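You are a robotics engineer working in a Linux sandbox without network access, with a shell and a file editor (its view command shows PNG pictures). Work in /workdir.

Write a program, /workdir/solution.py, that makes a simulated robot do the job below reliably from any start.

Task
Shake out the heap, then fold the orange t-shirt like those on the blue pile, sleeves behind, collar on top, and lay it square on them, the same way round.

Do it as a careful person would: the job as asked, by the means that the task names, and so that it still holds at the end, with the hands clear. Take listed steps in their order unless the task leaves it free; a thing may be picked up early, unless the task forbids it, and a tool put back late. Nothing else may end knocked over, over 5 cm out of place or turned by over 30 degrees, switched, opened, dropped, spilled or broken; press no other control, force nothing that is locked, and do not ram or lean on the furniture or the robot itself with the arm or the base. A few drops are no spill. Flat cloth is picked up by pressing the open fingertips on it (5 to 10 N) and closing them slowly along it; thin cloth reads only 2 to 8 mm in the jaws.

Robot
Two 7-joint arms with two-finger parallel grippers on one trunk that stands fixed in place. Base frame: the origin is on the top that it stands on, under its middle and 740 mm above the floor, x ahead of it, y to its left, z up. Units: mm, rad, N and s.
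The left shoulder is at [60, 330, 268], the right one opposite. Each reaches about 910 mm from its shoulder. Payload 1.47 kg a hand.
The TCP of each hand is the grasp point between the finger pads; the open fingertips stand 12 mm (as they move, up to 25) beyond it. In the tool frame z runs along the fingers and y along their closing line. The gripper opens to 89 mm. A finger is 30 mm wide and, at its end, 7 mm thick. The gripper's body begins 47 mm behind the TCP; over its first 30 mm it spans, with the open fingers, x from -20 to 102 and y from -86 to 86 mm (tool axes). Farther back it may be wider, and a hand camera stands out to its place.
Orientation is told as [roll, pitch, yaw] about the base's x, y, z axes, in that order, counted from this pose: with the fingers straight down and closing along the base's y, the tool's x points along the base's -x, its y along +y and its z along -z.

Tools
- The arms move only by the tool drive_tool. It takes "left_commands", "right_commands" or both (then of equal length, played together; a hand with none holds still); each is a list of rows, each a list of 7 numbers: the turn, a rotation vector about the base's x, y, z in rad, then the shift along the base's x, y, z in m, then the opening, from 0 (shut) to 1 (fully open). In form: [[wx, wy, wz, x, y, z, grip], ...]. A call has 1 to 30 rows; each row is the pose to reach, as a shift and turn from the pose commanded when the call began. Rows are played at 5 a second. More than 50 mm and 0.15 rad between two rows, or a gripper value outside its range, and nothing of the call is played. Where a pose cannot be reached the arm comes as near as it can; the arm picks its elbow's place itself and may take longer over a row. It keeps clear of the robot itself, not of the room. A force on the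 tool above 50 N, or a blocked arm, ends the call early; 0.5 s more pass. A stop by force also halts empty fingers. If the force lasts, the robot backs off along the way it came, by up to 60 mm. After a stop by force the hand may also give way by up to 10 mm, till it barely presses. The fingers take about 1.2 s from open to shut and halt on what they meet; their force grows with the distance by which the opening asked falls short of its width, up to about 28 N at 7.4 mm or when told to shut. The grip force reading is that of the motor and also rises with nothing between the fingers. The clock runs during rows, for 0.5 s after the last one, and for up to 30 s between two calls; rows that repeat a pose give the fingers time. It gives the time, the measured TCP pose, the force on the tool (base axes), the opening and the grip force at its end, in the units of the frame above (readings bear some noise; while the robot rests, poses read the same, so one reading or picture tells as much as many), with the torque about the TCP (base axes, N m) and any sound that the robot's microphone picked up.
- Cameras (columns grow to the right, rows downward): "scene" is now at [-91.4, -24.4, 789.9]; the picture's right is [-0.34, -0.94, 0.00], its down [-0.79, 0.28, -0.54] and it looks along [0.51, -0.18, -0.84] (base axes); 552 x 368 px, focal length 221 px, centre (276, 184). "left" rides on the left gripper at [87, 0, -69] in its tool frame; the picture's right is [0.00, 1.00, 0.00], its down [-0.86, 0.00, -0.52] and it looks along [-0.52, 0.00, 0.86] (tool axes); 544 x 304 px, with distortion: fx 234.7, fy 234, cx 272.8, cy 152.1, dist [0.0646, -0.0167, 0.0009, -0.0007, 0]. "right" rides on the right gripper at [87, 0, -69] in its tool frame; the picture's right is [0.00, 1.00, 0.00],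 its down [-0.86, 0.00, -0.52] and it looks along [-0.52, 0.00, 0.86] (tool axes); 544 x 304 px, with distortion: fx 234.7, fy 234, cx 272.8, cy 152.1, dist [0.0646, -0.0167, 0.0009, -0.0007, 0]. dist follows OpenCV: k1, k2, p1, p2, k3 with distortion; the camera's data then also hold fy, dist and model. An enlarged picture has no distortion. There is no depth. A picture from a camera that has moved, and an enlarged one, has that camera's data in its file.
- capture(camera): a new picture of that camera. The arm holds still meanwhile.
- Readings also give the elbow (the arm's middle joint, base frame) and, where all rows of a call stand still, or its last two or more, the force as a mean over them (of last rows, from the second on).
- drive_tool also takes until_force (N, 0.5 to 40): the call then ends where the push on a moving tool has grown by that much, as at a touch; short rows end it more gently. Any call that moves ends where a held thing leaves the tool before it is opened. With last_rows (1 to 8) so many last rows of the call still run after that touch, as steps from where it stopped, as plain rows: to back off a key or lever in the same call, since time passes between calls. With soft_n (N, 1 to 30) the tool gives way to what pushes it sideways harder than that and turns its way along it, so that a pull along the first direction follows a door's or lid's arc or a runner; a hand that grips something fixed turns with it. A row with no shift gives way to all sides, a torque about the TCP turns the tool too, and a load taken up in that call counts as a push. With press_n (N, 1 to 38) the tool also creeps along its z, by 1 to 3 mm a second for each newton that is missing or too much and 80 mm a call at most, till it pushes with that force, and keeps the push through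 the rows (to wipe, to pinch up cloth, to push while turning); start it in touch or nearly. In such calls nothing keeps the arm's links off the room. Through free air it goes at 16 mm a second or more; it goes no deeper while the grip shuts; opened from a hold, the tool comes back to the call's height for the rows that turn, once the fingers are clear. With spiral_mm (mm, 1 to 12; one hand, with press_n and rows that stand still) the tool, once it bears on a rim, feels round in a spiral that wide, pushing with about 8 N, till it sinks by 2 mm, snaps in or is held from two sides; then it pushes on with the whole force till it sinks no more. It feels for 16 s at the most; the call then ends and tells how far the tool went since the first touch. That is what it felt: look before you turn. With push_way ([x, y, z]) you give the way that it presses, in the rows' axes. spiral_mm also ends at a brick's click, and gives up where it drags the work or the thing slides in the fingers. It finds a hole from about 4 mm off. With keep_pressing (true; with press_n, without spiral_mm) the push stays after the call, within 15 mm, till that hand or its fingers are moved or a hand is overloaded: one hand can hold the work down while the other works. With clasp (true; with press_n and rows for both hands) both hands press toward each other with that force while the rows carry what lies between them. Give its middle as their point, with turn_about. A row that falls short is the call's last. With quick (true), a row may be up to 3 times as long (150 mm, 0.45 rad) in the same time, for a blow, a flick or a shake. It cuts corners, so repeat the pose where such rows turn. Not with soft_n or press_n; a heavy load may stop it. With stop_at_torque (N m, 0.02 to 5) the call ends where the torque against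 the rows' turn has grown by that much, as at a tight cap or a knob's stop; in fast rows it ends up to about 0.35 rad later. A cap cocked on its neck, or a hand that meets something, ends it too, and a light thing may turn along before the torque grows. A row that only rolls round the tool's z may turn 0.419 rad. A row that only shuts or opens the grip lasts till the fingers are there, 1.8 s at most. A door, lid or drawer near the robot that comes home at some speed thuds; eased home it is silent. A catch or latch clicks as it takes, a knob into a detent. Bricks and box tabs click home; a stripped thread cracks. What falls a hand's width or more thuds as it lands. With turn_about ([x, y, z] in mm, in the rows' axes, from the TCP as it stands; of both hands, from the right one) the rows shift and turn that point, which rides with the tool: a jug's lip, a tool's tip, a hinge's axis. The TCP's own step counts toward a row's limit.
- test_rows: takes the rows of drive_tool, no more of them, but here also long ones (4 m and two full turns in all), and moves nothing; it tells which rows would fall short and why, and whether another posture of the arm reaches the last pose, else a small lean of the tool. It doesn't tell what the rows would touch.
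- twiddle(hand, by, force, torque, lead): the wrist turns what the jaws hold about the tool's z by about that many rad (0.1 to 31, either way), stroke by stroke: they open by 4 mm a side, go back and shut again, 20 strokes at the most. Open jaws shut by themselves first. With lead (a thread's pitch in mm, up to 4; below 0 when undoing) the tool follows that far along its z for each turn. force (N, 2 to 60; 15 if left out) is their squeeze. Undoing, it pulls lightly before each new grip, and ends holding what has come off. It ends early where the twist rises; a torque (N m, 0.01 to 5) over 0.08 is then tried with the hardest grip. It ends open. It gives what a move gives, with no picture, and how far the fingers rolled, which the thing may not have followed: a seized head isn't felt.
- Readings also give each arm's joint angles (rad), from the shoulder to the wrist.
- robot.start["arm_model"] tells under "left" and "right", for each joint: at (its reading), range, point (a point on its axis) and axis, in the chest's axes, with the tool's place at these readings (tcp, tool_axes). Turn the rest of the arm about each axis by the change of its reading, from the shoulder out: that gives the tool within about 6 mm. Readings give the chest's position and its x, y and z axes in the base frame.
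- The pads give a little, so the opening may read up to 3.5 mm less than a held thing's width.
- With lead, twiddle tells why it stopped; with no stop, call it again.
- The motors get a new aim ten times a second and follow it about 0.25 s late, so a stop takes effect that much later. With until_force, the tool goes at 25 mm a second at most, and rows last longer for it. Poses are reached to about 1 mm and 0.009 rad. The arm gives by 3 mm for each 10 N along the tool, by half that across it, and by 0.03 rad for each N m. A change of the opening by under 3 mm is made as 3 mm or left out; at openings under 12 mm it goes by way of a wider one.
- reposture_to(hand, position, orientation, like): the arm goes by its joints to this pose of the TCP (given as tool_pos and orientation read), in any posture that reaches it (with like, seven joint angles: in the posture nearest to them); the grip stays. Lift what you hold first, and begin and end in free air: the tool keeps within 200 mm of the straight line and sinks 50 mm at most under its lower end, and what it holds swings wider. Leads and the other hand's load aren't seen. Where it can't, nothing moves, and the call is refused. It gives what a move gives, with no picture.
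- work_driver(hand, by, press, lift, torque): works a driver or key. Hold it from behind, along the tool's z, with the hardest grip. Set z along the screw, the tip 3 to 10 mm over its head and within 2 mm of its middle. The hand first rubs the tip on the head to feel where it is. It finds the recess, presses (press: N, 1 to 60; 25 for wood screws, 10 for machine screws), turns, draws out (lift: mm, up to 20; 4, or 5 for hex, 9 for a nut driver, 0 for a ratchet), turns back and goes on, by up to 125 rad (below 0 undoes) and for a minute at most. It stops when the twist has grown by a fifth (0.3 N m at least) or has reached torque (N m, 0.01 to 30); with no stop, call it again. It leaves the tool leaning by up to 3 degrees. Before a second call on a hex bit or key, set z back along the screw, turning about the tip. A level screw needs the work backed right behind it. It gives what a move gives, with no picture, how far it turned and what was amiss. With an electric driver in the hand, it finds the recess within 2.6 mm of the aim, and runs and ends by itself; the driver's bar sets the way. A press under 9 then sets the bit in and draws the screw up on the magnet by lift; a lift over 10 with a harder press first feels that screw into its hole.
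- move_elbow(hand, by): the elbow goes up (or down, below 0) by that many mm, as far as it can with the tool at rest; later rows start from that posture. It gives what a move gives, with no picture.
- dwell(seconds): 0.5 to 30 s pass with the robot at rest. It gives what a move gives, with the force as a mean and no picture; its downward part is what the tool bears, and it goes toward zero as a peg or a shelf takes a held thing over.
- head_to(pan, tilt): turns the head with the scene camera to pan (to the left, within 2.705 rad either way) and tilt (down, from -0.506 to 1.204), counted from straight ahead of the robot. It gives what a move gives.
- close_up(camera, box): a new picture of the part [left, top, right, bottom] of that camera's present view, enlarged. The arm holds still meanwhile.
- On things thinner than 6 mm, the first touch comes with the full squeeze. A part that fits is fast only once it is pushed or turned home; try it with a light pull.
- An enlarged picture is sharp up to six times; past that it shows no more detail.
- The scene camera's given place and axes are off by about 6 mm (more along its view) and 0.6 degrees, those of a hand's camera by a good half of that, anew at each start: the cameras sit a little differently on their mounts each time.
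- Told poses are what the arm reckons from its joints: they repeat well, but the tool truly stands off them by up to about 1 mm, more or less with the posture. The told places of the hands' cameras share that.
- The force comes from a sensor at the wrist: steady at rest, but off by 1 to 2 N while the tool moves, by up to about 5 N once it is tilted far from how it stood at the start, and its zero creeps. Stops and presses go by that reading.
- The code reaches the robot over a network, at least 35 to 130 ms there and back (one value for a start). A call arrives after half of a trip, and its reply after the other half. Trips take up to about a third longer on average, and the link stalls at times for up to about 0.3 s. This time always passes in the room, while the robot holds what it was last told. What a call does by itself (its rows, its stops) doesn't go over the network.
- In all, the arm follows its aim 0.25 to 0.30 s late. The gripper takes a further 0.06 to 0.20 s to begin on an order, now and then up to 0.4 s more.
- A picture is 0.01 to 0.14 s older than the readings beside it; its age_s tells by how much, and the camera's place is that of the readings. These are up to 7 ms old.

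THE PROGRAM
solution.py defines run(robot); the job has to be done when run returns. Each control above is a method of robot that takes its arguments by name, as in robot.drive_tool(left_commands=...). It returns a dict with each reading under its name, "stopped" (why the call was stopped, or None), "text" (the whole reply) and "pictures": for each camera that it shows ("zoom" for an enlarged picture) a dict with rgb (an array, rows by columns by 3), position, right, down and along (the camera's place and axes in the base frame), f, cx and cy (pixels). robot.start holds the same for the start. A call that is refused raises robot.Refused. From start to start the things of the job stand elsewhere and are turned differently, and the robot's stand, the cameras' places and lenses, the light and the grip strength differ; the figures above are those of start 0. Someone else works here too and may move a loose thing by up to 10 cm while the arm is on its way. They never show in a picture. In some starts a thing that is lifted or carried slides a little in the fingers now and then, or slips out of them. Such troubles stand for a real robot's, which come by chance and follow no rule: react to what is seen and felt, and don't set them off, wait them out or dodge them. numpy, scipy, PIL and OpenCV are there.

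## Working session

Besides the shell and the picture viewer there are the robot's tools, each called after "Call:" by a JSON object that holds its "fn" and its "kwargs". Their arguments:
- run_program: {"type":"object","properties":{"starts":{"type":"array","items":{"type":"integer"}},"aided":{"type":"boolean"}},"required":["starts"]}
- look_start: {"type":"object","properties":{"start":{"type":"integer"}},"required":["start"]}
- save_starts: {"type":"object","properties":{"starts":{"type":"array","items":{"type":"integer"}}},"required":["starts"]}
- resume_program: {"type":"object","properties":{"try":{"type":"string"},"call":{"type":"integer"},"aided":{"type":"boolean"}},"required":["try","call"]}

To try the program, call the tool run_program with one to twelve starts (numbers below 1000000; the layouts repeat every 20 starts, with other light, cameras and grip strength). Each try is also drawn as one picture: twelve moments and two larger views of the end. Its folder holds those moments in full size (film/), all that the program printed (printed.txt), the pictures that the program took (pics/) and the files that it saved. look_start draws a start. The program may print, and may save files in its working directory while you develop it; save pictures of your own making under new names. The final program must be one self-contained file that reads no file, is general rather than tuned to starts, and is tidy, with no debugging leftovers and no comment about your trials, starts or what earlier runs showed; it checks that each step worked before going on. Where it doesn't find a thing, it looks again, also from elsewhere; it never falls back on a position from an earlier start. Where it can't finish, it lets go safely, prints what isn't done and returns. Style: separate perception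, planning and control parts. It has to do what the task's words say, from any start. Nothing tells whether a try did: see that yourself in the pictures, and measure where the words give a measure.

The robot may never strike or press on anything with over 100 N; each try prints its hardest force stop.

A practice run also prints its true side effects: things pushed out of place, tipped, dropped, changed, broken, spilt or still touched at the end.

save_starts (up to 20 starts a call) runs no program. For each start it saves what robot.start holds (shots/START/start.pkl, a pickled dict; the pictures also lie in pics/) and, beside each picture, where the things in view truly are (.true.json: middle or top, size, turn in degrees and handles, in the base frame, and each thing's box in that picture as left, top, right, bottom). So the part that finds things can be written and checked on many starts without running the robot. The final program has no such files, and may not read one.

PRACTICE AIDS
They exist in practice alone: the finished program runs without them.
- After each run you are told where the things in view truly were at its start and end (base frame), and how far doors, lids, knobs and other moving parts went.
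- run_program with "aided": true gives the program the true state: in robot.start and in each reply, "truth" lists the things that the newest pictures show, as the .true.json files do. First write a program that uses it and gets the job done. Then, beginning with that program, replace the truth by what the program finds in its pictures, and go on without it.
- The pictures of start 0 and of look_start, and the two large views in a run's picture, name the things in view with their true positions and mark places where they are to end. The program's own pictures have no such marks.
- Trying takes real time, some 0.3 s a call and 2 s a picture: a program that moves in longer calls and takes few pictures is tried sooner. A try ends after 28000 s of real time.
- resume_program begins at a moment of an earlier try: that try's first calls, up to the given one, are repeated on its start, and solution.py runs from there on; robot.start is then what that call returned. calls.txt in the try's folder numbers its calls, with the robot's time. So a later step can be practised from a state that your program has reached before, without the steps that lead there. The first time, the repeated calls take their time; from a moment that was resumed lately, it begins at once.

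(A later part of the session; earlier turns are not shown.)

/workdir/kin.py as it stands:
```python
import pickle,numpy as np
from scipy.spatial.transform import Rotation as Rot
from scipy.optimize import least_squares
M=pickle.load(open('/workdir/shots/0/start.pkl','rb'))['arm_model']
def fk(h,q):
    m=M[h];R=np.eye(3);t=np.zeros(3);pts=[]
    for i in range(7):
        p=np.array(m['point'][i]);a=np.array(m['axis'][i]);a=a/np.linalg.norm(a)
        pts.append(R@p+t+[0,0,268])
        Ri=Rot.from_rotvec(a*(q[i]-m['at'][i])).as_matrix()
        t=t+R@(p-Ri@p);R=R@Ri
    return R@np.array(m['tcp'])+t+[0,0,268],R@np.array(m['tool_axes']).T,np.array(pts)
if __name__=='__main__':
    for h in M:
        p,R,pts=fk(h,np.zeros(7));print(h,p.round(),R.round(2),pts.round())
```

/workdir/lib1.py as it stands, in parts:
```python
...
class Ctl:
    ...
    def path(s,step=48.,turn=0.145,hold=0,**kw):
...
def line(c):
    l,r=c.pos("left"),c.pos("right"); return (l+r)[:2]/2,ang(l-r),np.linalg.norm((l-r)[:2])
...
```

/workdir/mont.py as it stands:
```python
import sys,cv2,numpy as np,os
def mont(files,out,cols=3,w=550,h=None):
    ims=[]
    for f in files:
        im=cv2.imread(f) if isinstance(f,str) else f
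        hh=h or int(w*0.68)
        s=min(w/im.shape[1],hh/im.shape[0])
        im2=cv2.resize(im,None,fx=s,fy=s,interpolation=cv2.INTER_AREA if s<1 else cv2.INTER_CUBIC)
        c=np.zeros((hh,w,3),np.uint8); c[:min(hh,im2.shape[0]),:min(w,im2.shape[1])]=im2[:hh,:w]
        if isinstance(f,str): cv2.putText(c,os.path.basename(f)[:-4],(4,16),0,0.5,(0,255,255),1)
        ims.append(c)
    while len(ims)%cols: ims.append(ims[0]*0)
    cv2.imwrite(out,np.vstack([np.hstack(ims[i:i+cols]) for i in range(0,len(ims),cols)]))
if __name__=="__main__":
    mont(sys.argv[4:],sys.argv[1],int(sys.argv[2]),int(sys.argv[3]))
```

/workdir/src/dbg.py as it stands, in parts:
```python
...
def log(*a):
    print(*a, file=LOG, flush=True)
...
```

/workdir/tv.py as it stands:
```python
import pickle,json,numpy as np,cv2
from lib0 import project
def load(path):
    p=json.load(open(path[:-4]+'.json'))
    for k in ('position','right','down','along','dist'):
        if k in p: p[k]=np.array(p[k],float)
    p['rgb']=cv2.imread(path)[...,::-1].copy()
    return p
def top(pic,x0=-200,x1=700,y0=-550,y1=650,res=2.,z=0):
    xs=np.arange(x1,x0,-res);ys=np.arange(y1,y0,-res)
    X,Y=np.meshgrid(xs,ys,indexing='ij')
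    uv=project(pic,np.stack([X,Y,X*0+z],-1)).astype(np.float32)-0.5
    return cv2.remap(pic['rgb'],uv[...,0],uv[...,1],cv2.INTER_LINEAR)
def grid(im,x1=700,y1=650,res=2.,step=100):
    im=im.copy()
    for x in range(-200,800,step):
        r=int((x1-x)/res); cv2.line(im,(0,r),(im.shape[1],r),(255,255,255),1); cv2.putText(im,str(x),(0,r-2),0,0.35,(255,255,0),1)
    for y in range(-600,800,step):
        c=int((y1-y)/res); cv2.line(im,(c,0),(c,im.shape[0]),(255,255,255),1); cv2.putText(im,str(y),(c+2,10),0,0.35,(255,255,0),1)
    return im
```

Call:
{"fn": "run_program", "kwargs": {"starts": [10,11,12,13,14,15,16,17,18,19], "aided": true}}

```text
start 10: the program ran to its end; ended at 30 s after 27 calls; force stops 0; side effects: none; picture: runs/009_start10/film.png
truly, at the start (base frame, mm): orange t-shirt middle [398.0, -101.0, 32.0], its own corners (two of the hem, then the upper outer ends) [[319.0, -105.0, 1.0], [391.0, -96.0, 1.0], [447.0, -199.0, 1.0], [343.0, -24.0, 1.0]], the middle of its top edge [482.0, -123.0, 5.0], 20% lying open; folded blue t-shirt middle [403.0, 256.0, 31.0], turned 96.0 degrees; folded blue t-shirt middle [391.0, 248.0, 10.0], turned 93.0 degrees
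truly, at the end (base frame, mm): orange t-shirt middle [398.0, -101.0, 32.0], its own corners (two of the hem, then the upper outer ends) [[319.0, -105.0, 1.0], [391.0, -96.0, 1.0], [447.0, -199.0, 1.0], [343.0, -24.0, 1.0]], the middle of its top edge [482.0, -123.0, 5.0], 20% lying open; folded blue t-shirt middle [403.0, 256.0, 31.0], turned 96.0 degrees; folded blue t-shirt middle [391.0, 248.0, 10.0], turned 93.0 degrees; yellow dish towel middle [181.0, 691.0, 29.0], its own corners [[67.0, 745.0, 6.0], [165.0, 699.0, 1.0], [259.0, 643.0, 1.0], [150.0, 630.0, 1.0]], 16% lying open

start 11: the program crashed; ended at 7 s after 7 calls; force stops 0; side effects: none; picture: runs/009_start11/film.png
truly, at the start (base frame, mm): orange t-shirt middle [398.0, -101.0, 32.0], its own corners (two of the hem, then the upper outer ends) [[319.0, -105.0, 1.0], [391.0, -96.0, 1.0], [447.0, -199.0, 1.0], [343.0, -24.0, 1.0]], the middle of its top edge [482.0, -123.0, 5.0], 20% lying open; folded blue t-shirt middle [374.0, 275.0, 31.0], turned 101.0 degrees
truly, at the end (base frame, mm): orange t-shirt middle [398.0, -101.0, 32.0], its own corners (two of the hem, then the upper outer ends) [[319.0, -105.0, 1.0], [391.0, -96.0, 1.0], [447.0, -199.0, 1.0], [343.0, -24.0, 1.0]], the middle of its top edge [482.0, -123.0, 5.0], 20% lying open; folded blue t-shirt middle [374.0, 275.0, 31.0], turned 101.0 degrees; folded blue t-shirt middle [364.0, 263.0, 10.0], turned 98.0 degrees
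Traceback (most recent call last):
  File "solution.py", line 285, in run
    a.move({"left":overhead("left",c,340),"right":overhead("right",(395,-110),400)},step=110,hold=2,quick=True)
    ~~~~~~^^^^^^^^^^^^^^^^^^^^^^^^^^^^^^^^^^^^^^^^^^^^^^^^^^^^^^^^^^^^^^^^^^^^^^^^^^^^^^^^^^^^^^^^^^^^^^^^^^^^^
  File "solution.py", line 178, in move
    if self.play(poses, options):
       ~~~~~~~~~^^^^^^^^^^^^^^^^
  File "solution.py", line 221, in play
    raise Trouble(stopped)
<run_path>.Trouble: stopped in row 7 (left hand): the arm was blocked (upper arm on something outside); the commanded pose is now the measured one

start 12: the program ran to its end; ended at 29 s after 27 calls; force stops 0; side effects: none; picture: runs/009_start12/film.png
truly, at the start (base frame, mm): orange t-shirt middle [392.0, -119.0, 32.0], its own corners (two of the hem, then the upper outer ends) [[471.0, -115.0, 1.0], [399.0, -124.0, 1.0], [343.0, -21.0, 1.0], [447.0, -196.0, 1.0]], the middle of its top edge [308.0, -97.0, 5.0], 20% lying open; folded blue t-shirt middle [401.0, 180.0, 31.0], turned 61.0 degrees; folded blue t-shirt middle [392.0, 177.0, 10.0], turned 58.0 degrees
truly, at the end (base frame, mm): orange t-shirt middle [392.0, -119.0, 32.0], its own corners (two of the hem, then the upper outer ends) [[471.0, -115.0, 1.0], [399.0, -124.0, 1.0], [343.0, -21.0, 1.0], [447.0, -196.0, 1.0]], the middle of its top edge [308.0, -97.0, 5.0], 20% lying open; yellow dish towel middle [180.0, 691.0, 29.0], its own corners [[67.0, 745.0, 6.0], [165.0, 699.0, 1.0], [259.0, 643.0, 1.0], [150.0, 630.0, 1.0]], 16% lying open; folded blue t-shirt middle [401.0, 180.0, 31.0], turned 61.0 degrees; folded blue t-shirt middle [392.0, 177.0, 10.0], turned 58.0 degrees

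start 13: the program crashed; ended at 7 s after 7 calls; force stops 0; side effects: pressed on room door with the arm or base; picture: runs/009_start13/film.png
truly, at the start (base frame, mm): orange t-shirt middle [392.0, -119.0, 32.0], its own corners (two of the hem, then the upper outer ends) [[471.0, -115.0, 1.0], [399.0, -124.0, 1.0], [343.0, -21.0, 1.0], [447.0, -196.0, 1.0]], the middle of its top edge [308.0, -97.0, 5.0], 20% lying open; folded blue t-shirt middle [346.0, 220.0, 31.0], turned 112.0 degrees; folded blue t-shirt middle [338.0, 212.0, 10.0], turned 110.0 degrees
truly, at the end (base frame, mm): orange t-shirt middle [392.0, -119.0, 32.0], its own corners (two of the hem, then the upper outer ends) [[471.0, -115.0, 1.0], [399.0, -124.0, 1.0], [343.0, -21.0, 1.0], [447.0, -196.0, 1.0]], the middle of its top edge [308.0, -97.0, 5.0], 20% lying open; folded blue t-shirt middle [346.0, 220.0, 31.0], turned 112.0 degrees; folded blue t-shirt middle [338.0, 212.0, 10.0], turned 110.0 degrees
Traceback (most recent call last):
  File "solution.py", line 285, in run
    a.move({"left":overhead("left",c,340),"right":overhead("right",(395,-110),400)},step=110,hold=2,quick=True)
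    ~~~~~~^^^^^^^^^^^^^^^^^^^^^^^^^^^^^^^^^^^^^^^^^^^^^^^^^^^^^^^^^^^^^^^^^^^^^^^^^^^^^^^^^^^^^^^^^^^^^^^^^^^^^
  File "solution.py", line 178, in move
    if self.play(poses, options):
       ~~~~~~~~~^^^^^^^^^^^^^^^^
  File "solution.py", line 221, in play
    raise Trouble(stopped)
<run_path>.Trouble: stopped in row 7 (left hand): the arm was blocked (upper arm on something outside); the commanded pose is now the measured one

start 14: the program ran to its end; ended at 32 s after 27 calls; force stops 0; side effects: none; picture: runs/009_start14/film.png
truly, at the start (base frame, mm): orange t-shirt middle [392.0, -119.0, 32.0], its own corners (two of the hem, then the upper outer ends) [[471.0, -115.0, 1.0], [399.0, -124.0, 1.0], [343.0, -21.0, 1.0], [447.0, -196.0, 1.0]], the middle of its top edge [308.0, -97.0, 5.0], 20% lying open
truly, at the end (base frame, mm): orange t-shirt middle [392.0, -119.0, 32.0], its own corners (two of the hem, then the upper outer ends) [[471.0, -115.0, 1.0], [399.0, -124.0, 1.0], [343.0, -21.0, 1.0], [447.0, -196.0, 1.0]], the middle of its top edge [308.0, -97.0, 5.0], 20% lying open; folded blue t-shirt middle [416.0, 265.0, 31.0], turned 92.0 degrees; folded blue t-shirt middle [406.0, 261.0, 10.0], turned 89.0 degrees; yellow dish towel middle [180.0, 691.0, 29.0], its own corners [[67.0, 745.0, 6.0], [165.0, 699.0, 1.0], [259.0, 643.0, 1.0], [150.0, 630.0, 1.0]], 16% lying open

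start 15: the program crashed; ended at 7 s after 7 calls; force stops 0; side effects: none; picture: runs/009_start15/film.png
truly, at the start (base frame, mm): orange t-shirt middle [392.0, -119.0, 32.0], its own corners (two of the hem, then the upper outer ends) [[471.0, -115.0, 1.0], [399.0, -124.0, 1.0], [343.0, -21.0, 1.0], [447.0, -196.0, 1.0]], the middle of its top edge [308.0, -97.0, 5.0], 20% lying open
truly, at the end (base frame, mm): orange t-shirt middle [392.0, -119.0, 32.0], its own corners (two of the hem, then the upper outer ends) [[471.0, -115.0, 1.0], [399.0, -124.0, 1.0], [343.0, -21.0, 1.0], [447.0, -196.0, 1.0]], the middle of its top edge [308.0, -97.0, 5.0], 20% lying open; folded blue t-shirt middle [374.0, 304.0, 31.0], turned 72.0 degrees; folded blue t-shirt middle [364.0, 302.0, 10.0], turned 69.0 degrees
Traceback (most recent call last):
  File "solution.py", line 285, in run
    a.move({"left":overhead("left",c,340),"right":overhead("right",(395,-110),400)},step=110,hold=2,quick=True)
    ~~~~~~^^^^^^^^^^^^^^^^^^^^^^^^^^^^^^^^^^^^^^^^^^^^^^^^^^^^^^^^^^^^^^^^^^^^^^^^^^^^^^^^^^^^^^^^^^^^^^^^^^^^^
  File "solution.py", line 178, in move
    if self.play(poses, options):
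       ~~~~~~~~~^^^^^^^^^^^^^^^^
  File "solution.py", line 221, in play
    raise Trouble(stopped)
<run_path>.Trouble: stopped in row 7 (left hand): the arm was blocked (upper arm on something outside); the commanded pose is now the measured one

start 16: the program ran to its end; ended at 31 s after 27 calls; force stops 0; side effects: none; picture: runs/009_start16/film.png
truly, at the start (base frame, mm): orange t-shirt middle [392.0, -119.0, 32.0], its own corners (two of the hem, then the upper outer ends) [[471.0, -115.0, 1.0], [399.0, -124.0, 1.0], [343.0, -21.0, 1.0], [447.0, -196.0, 1.0]], the middle of its top edge [308.0, -97.0, 5.0], 20% lying open; folded blue t-shirt middle [405.0, 191.0, 31.0], turned 90.0 degrees; folded blue t-shirt middle [395.0, 188.0, 10.0], turned 88.0 degrees
truly, at the end (base frame, mm): orange t-shirt middle [392.0, -119.0, 32.0], its own corners (two of the hem, then the upper outer ends) [[471.0, -115.0, 1.0], [399.0, -124.0, 1.0], [343.0, -21.0, 1.0], [447.0, -196.0, 1.0]], the middle of its top edge [308.0, -97.0, 5.0], 20% lying open; folded blue t-shirt middle [405.0, 191.0, 31.0], turned 90.0 degrees; yellow dish towel middle [181.0, 691.0, 29.0], its own corners [[67.0, 745.0, 6.0], [165.0, 699.0, 1.0], [259.0, 643.0, 1.0], [150.0, 630.0, 1.0]], 16% lying open; folded blue t-shirt middle [395.0, 188.0, 10.0], turned 88.0 degrees

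start 17: the program crashed; ended at 8 s after 7 calls; force stops 0; side effects: none; picture: runs/009_start17/film.png
truly, at the start (base frame, mm): orange t-shirt middle [392.0, -119.0, 32.0], its own corners (two of the hem, then the upper outer ends) [[471.0, -115.0, 1.0], [399.0, -124.0, 1.0], [343.0, -21.0, 1.0], [447.0, -196.0, 1.0]], the middle of its top edge [308.0, -97.0, 5.0], 20% lying open
truly, at the end (base frame, mm): orange t-shirt middle [392.0, -119.0, 32.0], its own corners (two of the hem, then the upper outer ends) [[471.0, -115.0, 1.0], [399.0, -124.0, 1.0], [343.0, -21.0, 1.0], [447.0, -196.0, 1.0]], the middle of its top edge [308.0, -97.0, 5.0], 20% lying open; folded blue t-shirt middle [388.0, 360.0, 31.0], turned 117.0 degrees; folded blue t-shirt middle [381.0, 355.0, 10.0], turned 114.0 degrees; yellow dish towel middle [180.0, 691.0, 29.0], its own corners [[67.0, 745.0, 6.0], [165.0, 699.0, 1.0], [259.0, 643.0, 1.0], [150.0, 630.0, 1.0]], 16% lying open
Traceback (most recent call last):
  File "solution.py", line 285, in run
    a.move({"left":overhead("left",c,340),"right":overhead("right",(395,-110),400)},step=110,hold=2,quick=True)
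    ~~~~~~^^^^^^^^^^^^^^^^^^^^^^^^^^^^^^^^^^^^^^^^^^^^^^^^^^^^^^^^^^^^^^^^^^^^^^^^^^^^^^^^^^^^^^^^^^^^^^^^^^^^^
  File "solution.py", line 178, in move
    if self.play(poses, options):
       ~~~~~~~~~^^^^^^^^^^^^^^^^
  File "solution.py", line 221, in play
    raise Trouble(stopped)
<run_path>.Trouble: stopped in row 7 (left hand): the arm was blocked (forearm on something outside); the commanded pose is now the measured one

start 18: the program ran to its end; ended at 31 s after 27 calls; force stops 0; side effects: none; picture: runs/009_start18/film.png
truly, at the start (base frame, mm): orange t-shirt middle [392.0, -119.0, 32.0], its own corners (two of the hem, then the upper outer ends) [[471.0, -115.0, 1.0], [399.0, -124.0, 1.0], [343.0, -21.0, 1.0], [447.0, -196.0, 1.0]], the middle of its top edge [308.0, -97.0, 5.0], 20% lying open; folded blue t-shirt middle [395.0, 329.0, 31.0], turned 60.0 degrees; folded blue t-shirt middle [387.0, 326.0, 10.0], turned 58.0 degrees
truly, at the end (base frame, mm): orange t-shirt middle [392.0, -119.0, 32.0], its own corners (two of the hem, then the upper outer ends) [[471.0, -115.0, 1.0], [399.0, -124.0, 1.0], [343.0, -21.0, 1.0], [447.0, -196.0, 1.0]], the middle of its top edge [308.0, -97.0, 5.0], 20% lying open; folded blue t-shirt middle [395.0, 329.0, 31.0], turned 60.0 degrees; folded blue t-shirt middle [387.0, 326.0, 10.0], turned 58.0 degrees; yellow dish towel middle [181.0, 691.0, 29.0], its own corners [[67.0, 745.0, 6.0], [165.0, 699.0, 1.0], [259.0, 643.0, 1.0], [150.0, 630.0, 1.0]], 16% lying open

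start 19: the program crashed; ended at 6 s after 7 calls; force stops 0; side effects: none; picture: runs/009_start19/film.png
truly, at the start (base frame, mm): orange t-shirt middle [392.0, -119.0, 32.0], its own corners (two of the hem, then the upper outer ends) [[471.0, -115.0, 1.0], [399.0, -124.0, 1.0], [343.0, -21.0, 1.0], [447.0, -196.0, 1.0]], the middle of its top edge [308.0, -97.0, 5.0], 20% lying open
truly, at the end (base frame, mm): orange t-shirt middle [392.0, -119.0, 32.0], its own corners (two of the hem, then the upper outer ends) [[471.0, -115.0, 1.0], [399.0, -124.0, 1.0], [343.0, -21.0, 1.0], [447.0, -196.0, 1.0]], the middle of its top edge [308.0, -97.0, 5.0], 20% lying open; folded blue t-shirt middle [370.0, 333.0, 31.0], turned 98.0 degrees; folded blue t-shirt middle [359.0, 323.0, 10.0], turned 95.0 degrees; yellow dish towel middle [180.0, 691.0, 29.0], its own corners [[67.0, 745.0, 6.0], [165.0, 699.0, 1.0], [259.0, 643.0, 1.0], [150.0, 630.0, 1.0]], 16% lying open
Traceback (most recent call last):
  File "solution.py", line 285, in run
    a.move({"left":overhead("left",c,340),"right":overhead("right",(395,-110),400)},step=110,hold=2,quick=True)
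    ~~~~~~^^^^^^^^^^^^^^^^^^^^^^^^^^^^^^^^^^^^^^^^^^^^^^^^^^^^^^^^^^^^^^^^^^^^^^^^^^^^^^^^^^^^^^^^^^^^^^^^^^^^^
  File "solution.py", line 178, in move
    if self.play(poses, options):
       ~~~~~~~~~^^^^^^^^^^^^^^^^
  File "solution.py", line 221, in play
    raise Trouble(stopped)
<run_path>.Trouble: stopped in row 7 (left hand): the arm was blocked (forearm on something outside); the commanded pose is now the measured one
```

```bash
cd /workdir && grep -h wall runs/00[89]_*/log.txt | tr '\n' ' '; echo; cat > tmp/elb.py <<'E'
import re,glob,sys,numpy as np
sys.path.insert(0,'/workdir')
from kin import fk
for f in sorted(glob.glob('runs/00[89]_*/log.txt')):
    for l in open(f):
        if 'blocked' in l:
            m=re.search(r'\|l (.*?) F .*? q (.*?) \|',l); q=np.array(m.group(2).split(),float)
            p,R,pts=fk('left',q); print(f[5:16],m.group(1),q,'elbow',pts[3].round(),pts[2].round(),'wrist',pts[4].round())
E
python3 tmp/elb.py; cut -c1-220 runs/009_start12/log.txt | grep -v capture | tail -n 18;  grep "drive_tool\|repost" runs/008_start4/log.txt | cut -c1-220
```

```text
wall 19:28:03 wall 19:27:36 wall 19:27:36 wall 19:28:03 wall 19:27:35 wall 19:27:36 wall 19:27:36 wall 19:28:04 wall 19:27:36 wall 19:28:05 wall 19:30:12 wall 19:30:10 wall 19:30:11 wall 19:30:09 wall 19:29:40 wall 19:29:41 wall 19:29:38 wall 19:29:40 wall 19:29:39 wall 19:29:39 
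008_start0/ 340 381 251 [-0.2 -1.   0.   2.8  0.   1.  -0.2] elbow [-154.  287.  471.] [-182.  281.  426.] wrist [190. 356. 468.]
008_start1/ 330 298 254 [-0.1 -1.   0.1  2.8  0.2  1.1 -0.6] elbow [-157.  303.  470.] [-185.  305.  426.] wrist [194. 319. 467.]
008_start2/ 323 340 252 [-0.1 -1.1  0.   2.8  0.1  1.1 -0.3] elbow [-176.  306.  448.] [-200.  304.  401.] wrist [172. 341. 480.]
008_start5/ 333 383 256 [-0.2 -1.   0.   2.8  0.   1.  -0.3] elbow [-154.  287.  471.] [-182.  281.  426.] wrist [190. 356. 468.]
008_start8/ 332 392 260 [-0.2 -1.  -0.   2.8 -0.   1.1 -0.3] elbow [-154.  287.  471.] [-182.  281.  426.] wrist [190. 356. 468.]
009_start11 340 312 251 [-0.1 -1.   0.1  2.8  0.2  1.  -0.4] elbow [-157.  303.  470.] [-185.  305.  426.] wrist [194. 319. 467.]
009_start13 305 281 230 [-0.1 -1.1  0.2  2.8  0.3  1.2 -0.5] elbow [-176.  296.  447.] [-200.  304.  401.] wrist [174. 293. 476.]
009_start15 339 329 249 [-0.1 -1.   0.   2.8  0.1  1.  -0.3] elbow [-157.  308.  471.] [-185.  305.  426.] wrist [192. 343. 468.]
009_start17 346 354 243 [-0.1 -1.   0.1  2.9  0.1  0.9 -0. ] elbow [-157.  303.  470.] [-185.  305.  426.] wrist [192. 322. 432.]
009_start19 325 352 254 [-0.3 -1.1  0.2  2.8  0.2  1.1 -0.4] elbow [-164.  250.  447.] [-189.  253.  401.] wrist [179. 317. 476.]
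  PILE [401.0, 180.0, 31.0] 61.0
[5] close_up t=None real=1 
[6] close_up t=None real=1 
[7] drive_tool t=6.3 real=2  |l 350 203 245 F 0.0 0.2 0.1 w88.9 q 0.2 -0.9 0.2 2.8 0.2 0.9 -0.2 |r 347 -141 304 F -0.3 -0.5 0.8 w88.9 q 0.2 -0.8 0.3 2.6 0.3 1.0 -0.2
[8] drive_tool t=7.4 real=1  |l 349 202 245 F -0.1 0.1 0.0 w88.9 q 0.2 -0.9 0.2 2.8 0.2 0.9 -0.2 |r 348 -141 304 F -0.6 -0.6 0.5 w88.9 q 0.2 -0.8 0.3 2.6 0.3 1.0 -0.2
  TRUTH x [[471, -115, 1], [399, -124, 1], [343, -21, 1], [447, -196, 1]] neck [308.0, -97.0, 5.0] open 0.2 top 111.0 {}
  PILE [401.0, 180.0, 31.0] 61.0
[11] drive_tool t=9.0 real=1  |l 408 169 264 F 0.0 0.0 0.2 w88.9 q 0.1 -0.4 0.3 2.4 0.1 1.1 -0.1 |r 380 -190 316 F -0.5 0.0 0.3 w88.9 q 0.1 -0.6 0.2 2.4 0.2 1.2 -0.1
[14] drive_tool t=10.8 real=2  |l 380 480 300 F 0.1 -0.3 -0.1 w88.9 q -0.1 -0.4 -0.3 2.2 -0.1 1.3 -0.8 |r 380 -481 300 F -0.3 0.1 0.2 w88.9 q -0.1 -0.4 -0.3 2.2 -0.1 1.3 -0.7
[15] drive_tool t=12.7 real=2  |l 566 0 152 F 0.7 -0.2 0.8 w40.3 q 0.3 0.5 0.3 1.5 -0.2 1.1 2.3 |r 566 -159 151 F -0.3 0.6 0.0 w40.3 q 0.1 0.3 0.2 1.9 -0.1 1.0 2.0
[17] drive_tool t=15.9 real=4  |l 420 1 480 F 0.0 -0.2 -0.1 w0.0 q 0.4 0.2 0.4 1.0 -0.1 1.9 2.4 |r 421 -160 480 F -0.4 0.3 0.1 w0.0 q 0.1 -0.1 0.3 1.4 0.0 1.8 2.0
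[18] drive_tool t=18.8 real=4  |l 383 281 480 F 0.1 -0.2 -0.2 w0.0 q 0.1 -0.4 0.0 1.7 0.0 1.9 1.2 |r 307 142 480 F -0.5 0.4 0.2 w0.0 q 0.6 0.3 0.7 1.0 -0.2 1.8 3.0
[20] drive_tool t=20.9 real=4  |l 546 191 271 F 0.3 -0.2 0.5 w0.0 q 0.2 0.1 0.1 1.8 -0.0 1.3 1.3 |r 469 52 271 F -0.6 0.3 0.3 w0.0 q 0.3 0.3 0.5 1.6 -0.1 1.3 2.9
[22] drive_tool t=23.1 real=3  |l 350 300 100 F -0.3 -0.2 -0.5 w0.0 q 0.1 -0.4 0.0 2.8 0.0 0.7 1.1 |r 274 160 101 F 0.1 0.4 0.5 w0.0 q 0.6 0.4 0.6 1.9 -0.3 0.9 3.1
[23] drive_tool t=24.0 real=1  |l 318 318 95 F -0.2 0.0 -0.1 w0.0 q 0.1 -0.5 -0.0 2.9 -0.0 0.7 1.1 |r 242 177 96 F 0.9 0.4 0.4 w0.0 q 0.7 0.5 0.6 1.9 -0.3 0.9 3.1
[25] drive_tool t=25.4 real=2  |l 348 301 200 F 0.2 -0.3 -0.1 w0.0 q 0.1 -0.6 0.0 2.7 0.0 1.1 1.2 |r 272 160 200 F -0.3 0.1 -0.2 w0.0 q 0.6 0.3 0.6 1.8 -0.2 1.1 3.0
[26] drive_tool t=26.9 real=2  |l 349 300 200 F 0.2 -0.3 -0.1 w0.0 q 0.1 -0.6 0.0 2.7 0.0 1.1 1.2 |r 400 -200 300 F 0.3 0.1 -0.5 w0.0 q 0.2 -0.4 0.1 2.2 0.0 1.3 2.4
[27] drive_tool t=28.4 real=2  |l 380 480 300 F 0.1 -0.1 0.1 w0.0 q -0.1 -0.4 -0.3 2.2 -0.1 1.3 0.7 |r 380 -480 300 F 0.0 0.3 -0.1 w0.0 q 0.0 -0.5 -0.4 2.2 -0.2 1.3 1.8
[1] drive_tool t=1.9 real=2  |l 380 480 300 F -0.1 0.1 0.4 w88.7 q 0.1 -0.5 -0.4 2.2 -0.2 1.3 -1.4 |r 380 -480 300 F 0.0 0.3 -0.5 w88.7 q -0.7 -0.4 0.2 2.2 0.1 1.3 1.5
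[7] drive_tool t=6.2 real=4  |l 339 366 243 F -0.2 0.0 0.2 w88.7 q -0.2 -1.1 0.1 2.9 0.1 1.0 -0.1 |r 348 -142 304 F -0.4 0.0 0.0 w88.7 q 0.3 -0.8 0.2 2.6 0.2 1.0 -0.2
[8] drive_tool t=8.0 real=2  |l 339 366 243 F -0.1 0.0 0.3 w88.7 q -0.2 -1.1 0.1 2.9 0.1 1.0 -0.1 |r 348 -141 304 F -0.4 0.0 -0.1 w88.7 q 0.3 -0.8 0.2 2.6 0.2 1.0 -0.2
[11] drive_tool t=9.3 real=1  |l 394 402 262 F -0.4 -0.1 0.2 w88.7 q -0.3 -0.5 0.0 2.5 0.0 1.1 -0.0 |r 380 -190 315 F -0.2 0.2 -0.3 w88.7 q 0.2 -0.6 0.2 2.4 0.1 1.2 -0.1
[14] drive_tool t=11.0 real=2  |l 380 481 299 F -0.3 0.2 0.3 w88.7 q -0.3 -0.4 -0.1 2.3 -0.0 1.3 -0.2 |r 380 -480 300 F -0.2 0.6 -0.3 w88.7 q -0.1 -0.4 -0.3 2.2 -0.1 1.3 -0.7
[15] drive_tool t=12.9 real=3  |l 565 -1 150 F -0.5 -0.4 0.6 w40.5 q 0.2 0.6 0.4 1.6 -0.2 1.1 2.3 |r 565 -160 150 F -0.2 0.1 -0.5 w39.6 q 0.1 0.3 0.2 1.9 -0.1 1.0 1.9
[17] drive_tool t=15.9 real=4  |l 421 -0 480 F -0.5 0.0 0.2 w0.0 q 0.4 0.2 0.5 1.0 -0.1 1.9 2.4 |r 420 -160 480 F -0.2 0.0 -0.3 w0.0 q 0.1 -0.1 0.3 1.5 0.0 1.8 2.0
[18] drive_tool t=19.3 real=5  |l 299 410 479 F -0.3 0.0 0.2 w0.0 q -0.1 -0.6 -0.1 1.8 -0.1 1.9 1.9 |r 380 271 480 F -0.3 0.0 -0.3 w0.0 q 0.7 0.5 0.6 1.0 -0.3 1.2 2.3
[20] drive_tool t=21.9 real=4  |l 458 502 271 F -0.4 0.0 0.1 w0.0 q -0.1 -0.2 -0.3 2.1 -0.0 1.2 1.7 |r 539 364 272 F -0.1 0.1 -0.2 w0.0 q 0.8 0.9 0.4 1.0 -0.5 0.5 2.2
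[22] drive_tool t=25.4 real=4  |l 266 391 101 F -0.4 0.1 0.1 w0.0 q -0.2 -0.7 -0.2 3.0 -0.1 0.9 1.9 |r 346 253 100 F -0.2 0.5 -0.4 w0.0 q 0.8 0.8 0.5 1.3 -0.4 1.1 2.4
[23] drive_tool t=26.3 real=1  |l 234 373 96 F -0.1 0.2 0.1 w0.0 q -0.1 -0.7 -0.1 3.0 -0.1 1.0 1.9 |r 314 234 96 F -0.1 0.4 -0.5 w0.0 q 0.8 0.7 0.5 1.5 -0.4 1.0 2.4
[25] drive_tool t=28.3 real=3  |l 264 390 200 F -0.2 0.3 0.0 w0.0 q -0.1 -1.0 -0.1 2.9 -0.1 1.3 1.9 |r 344 252 200 F 0.0 0.4 -0.5 w0.0 q 0.8 0.7 0.5 1.2 -0.3 1.3 2.3
[26] drive_tool t=30.7 real=3  |l 264 390 200 F -0.2 0.0 0.1 w0.0 q -0.1 -1.0 -0.1 2.9 -0.1 1.3 1.9 |r 401 -199 301 F 0.0 0.1 -1.0 w0.0 q 0.2 -0.4 0.2 2.2 0.1 1.3 1.4
[27] drive_tool t=32.9 real=3  |l 380 479 300 F -0.1 0.0 0.0 w0.0 q -0.1 -0.5 -0.3 2.2 -0.1 1.3 1.7 |r 381 -479 301 F 0.0 0.1 -0.5 w0.0 q -0.1 -0.5 -0.3 2.2 -0.1 1.3 0.7
```

View /workdir/runs/009_start13/film.png

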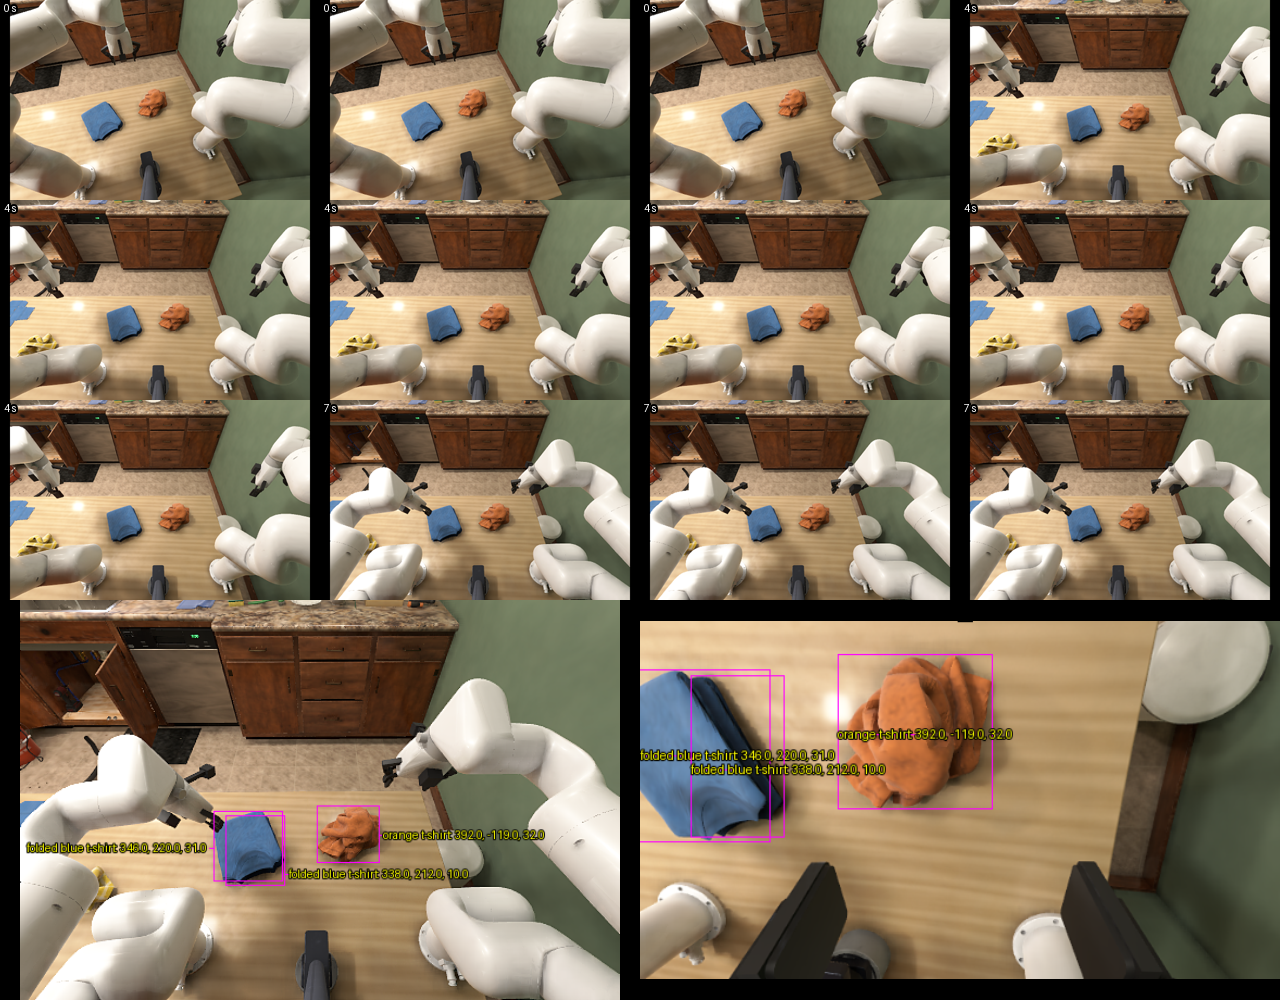

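```bash
cd /workdir && ls runs/009_start12/pics | grep png | tr '\n' ' '; python3 -c "
from mont import mont
import glob
F=[]
for d in ('009_start12','008_start4','008_start7'):
    p=sorted(glob.glob(f'runs/{d}/pics/*.png'))[3:]
    F+=[p[2],p[4],p[6],p[3],p[5],p[7]]
mont(F,'tmp/m.png',3,600,360)
F=[]
for d in ('009_start12','008_start4','008_start6'):
    F+=sorted(glob.glob(f'runs/{d}/pics/*scene.png'))[3:]
mont(F,'tmp/m2.png',3,552,368)
"
```

```text
000_left.png 000_right.png 000_scene.png 003_scene.png 004_zoom.png 005_zoom.png 006_zoom.png 009_left.png 010_right.png 013_left.png 014_right.png 017_scene.png 021_scene.png 023_scene.png 026_scene.png 
```

View /workdir/tmp/m.png

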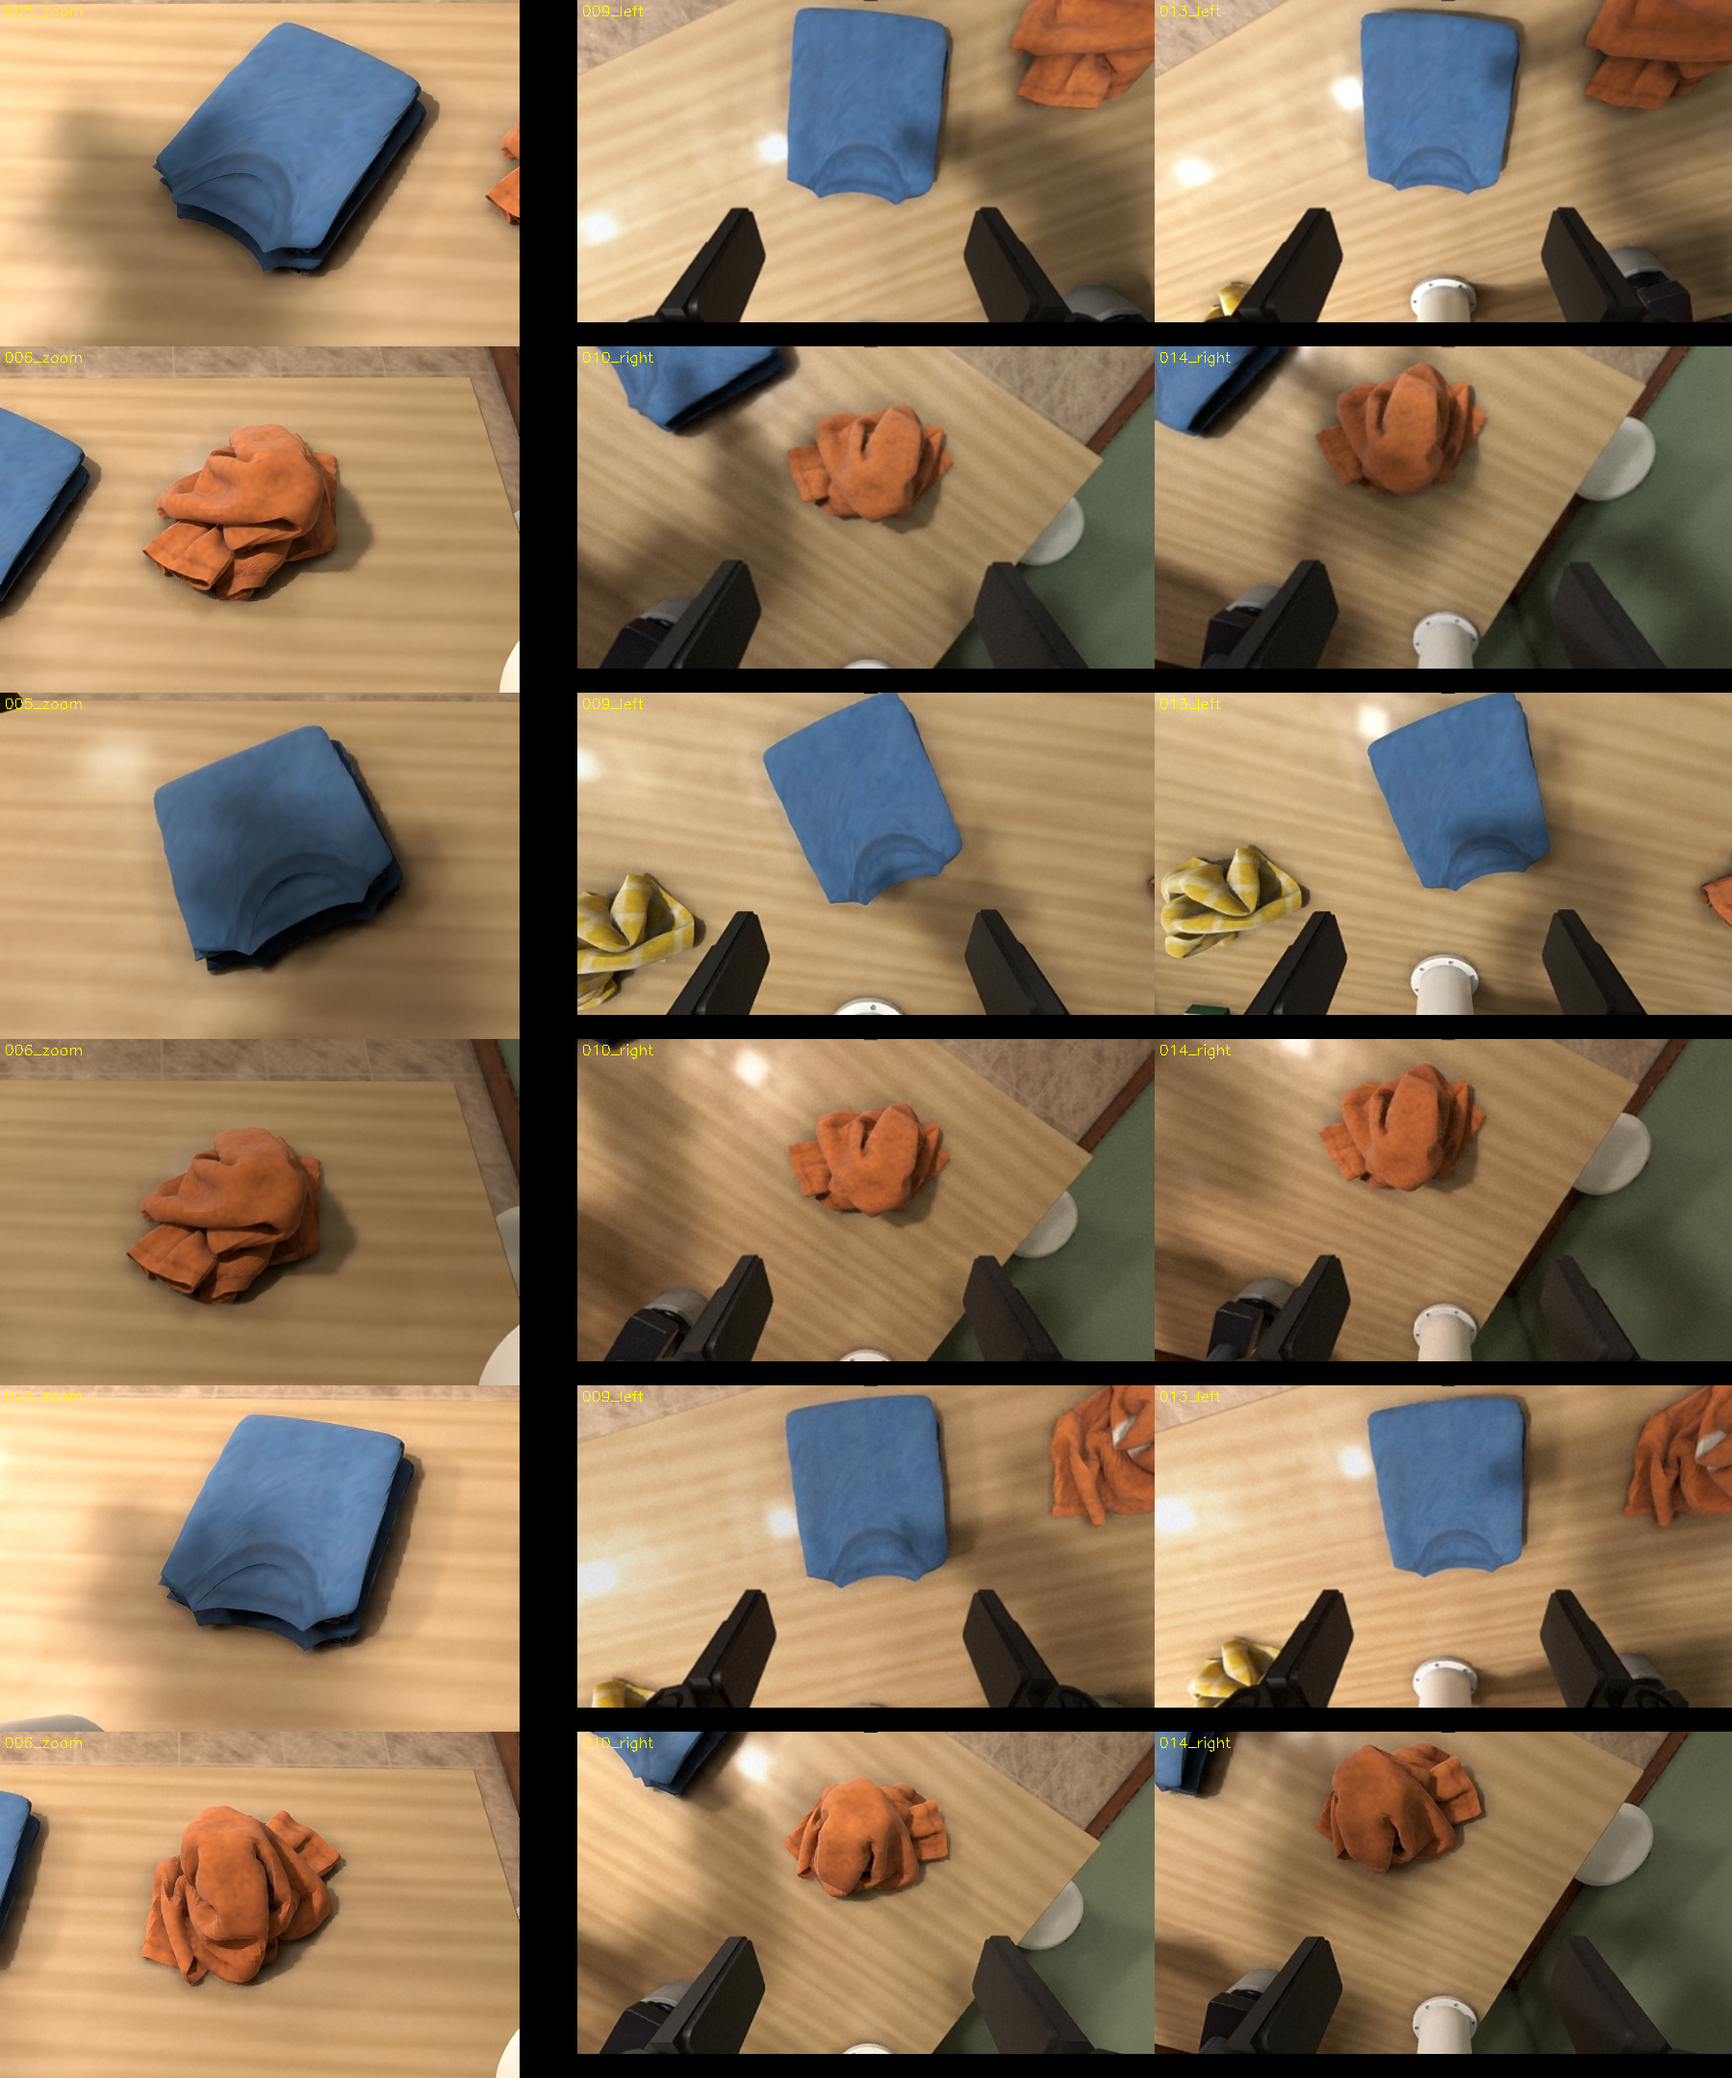

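```bash
cd /workdir && grep -l "left the tool" runs/*/log.txt runs/*/printed.txt; cat > tmp/t1.py <<'E'
import sys; sys.path.insert(0,'/workdir')
import tv,cv2,numpy as np
from mont import mont
ims=[]
for f in ['007_start85/pics/042_zoom','007_start108/pics/061_zoom','007_start85/pics/062_zoom','007_start108/pics/073_zoom','007_start108/pics/084_zoom','007_start85/pics/084_zoom']:
    p=tv.load(f'runs/{f}.png'); im=tv.top(p,x0=140,x1=660,y0=-340,y1=240,res=1.,z=5)[...,::-1].copy()
    for x in range(150,660,50): cv2.line(im,(0,660-x),(580,660-x),(255,255,255),1); cv2.putText(im,str(x),(0,658-x),0,0.4,(255,0,0),1)
    for y in range(-300,240,50): cv2.line(im,(240-y,0),(240-y,520),(255,255,255),1); cv2.putText(im,str(y),(242-y,10),0,0.4,(255,0,0),1)
    ims.append(im)
mont(ims,'tmp/m.png',3,580,520)
E
python3 tmp/t1.py
```

```text
runs/007_start68/log.txt
```

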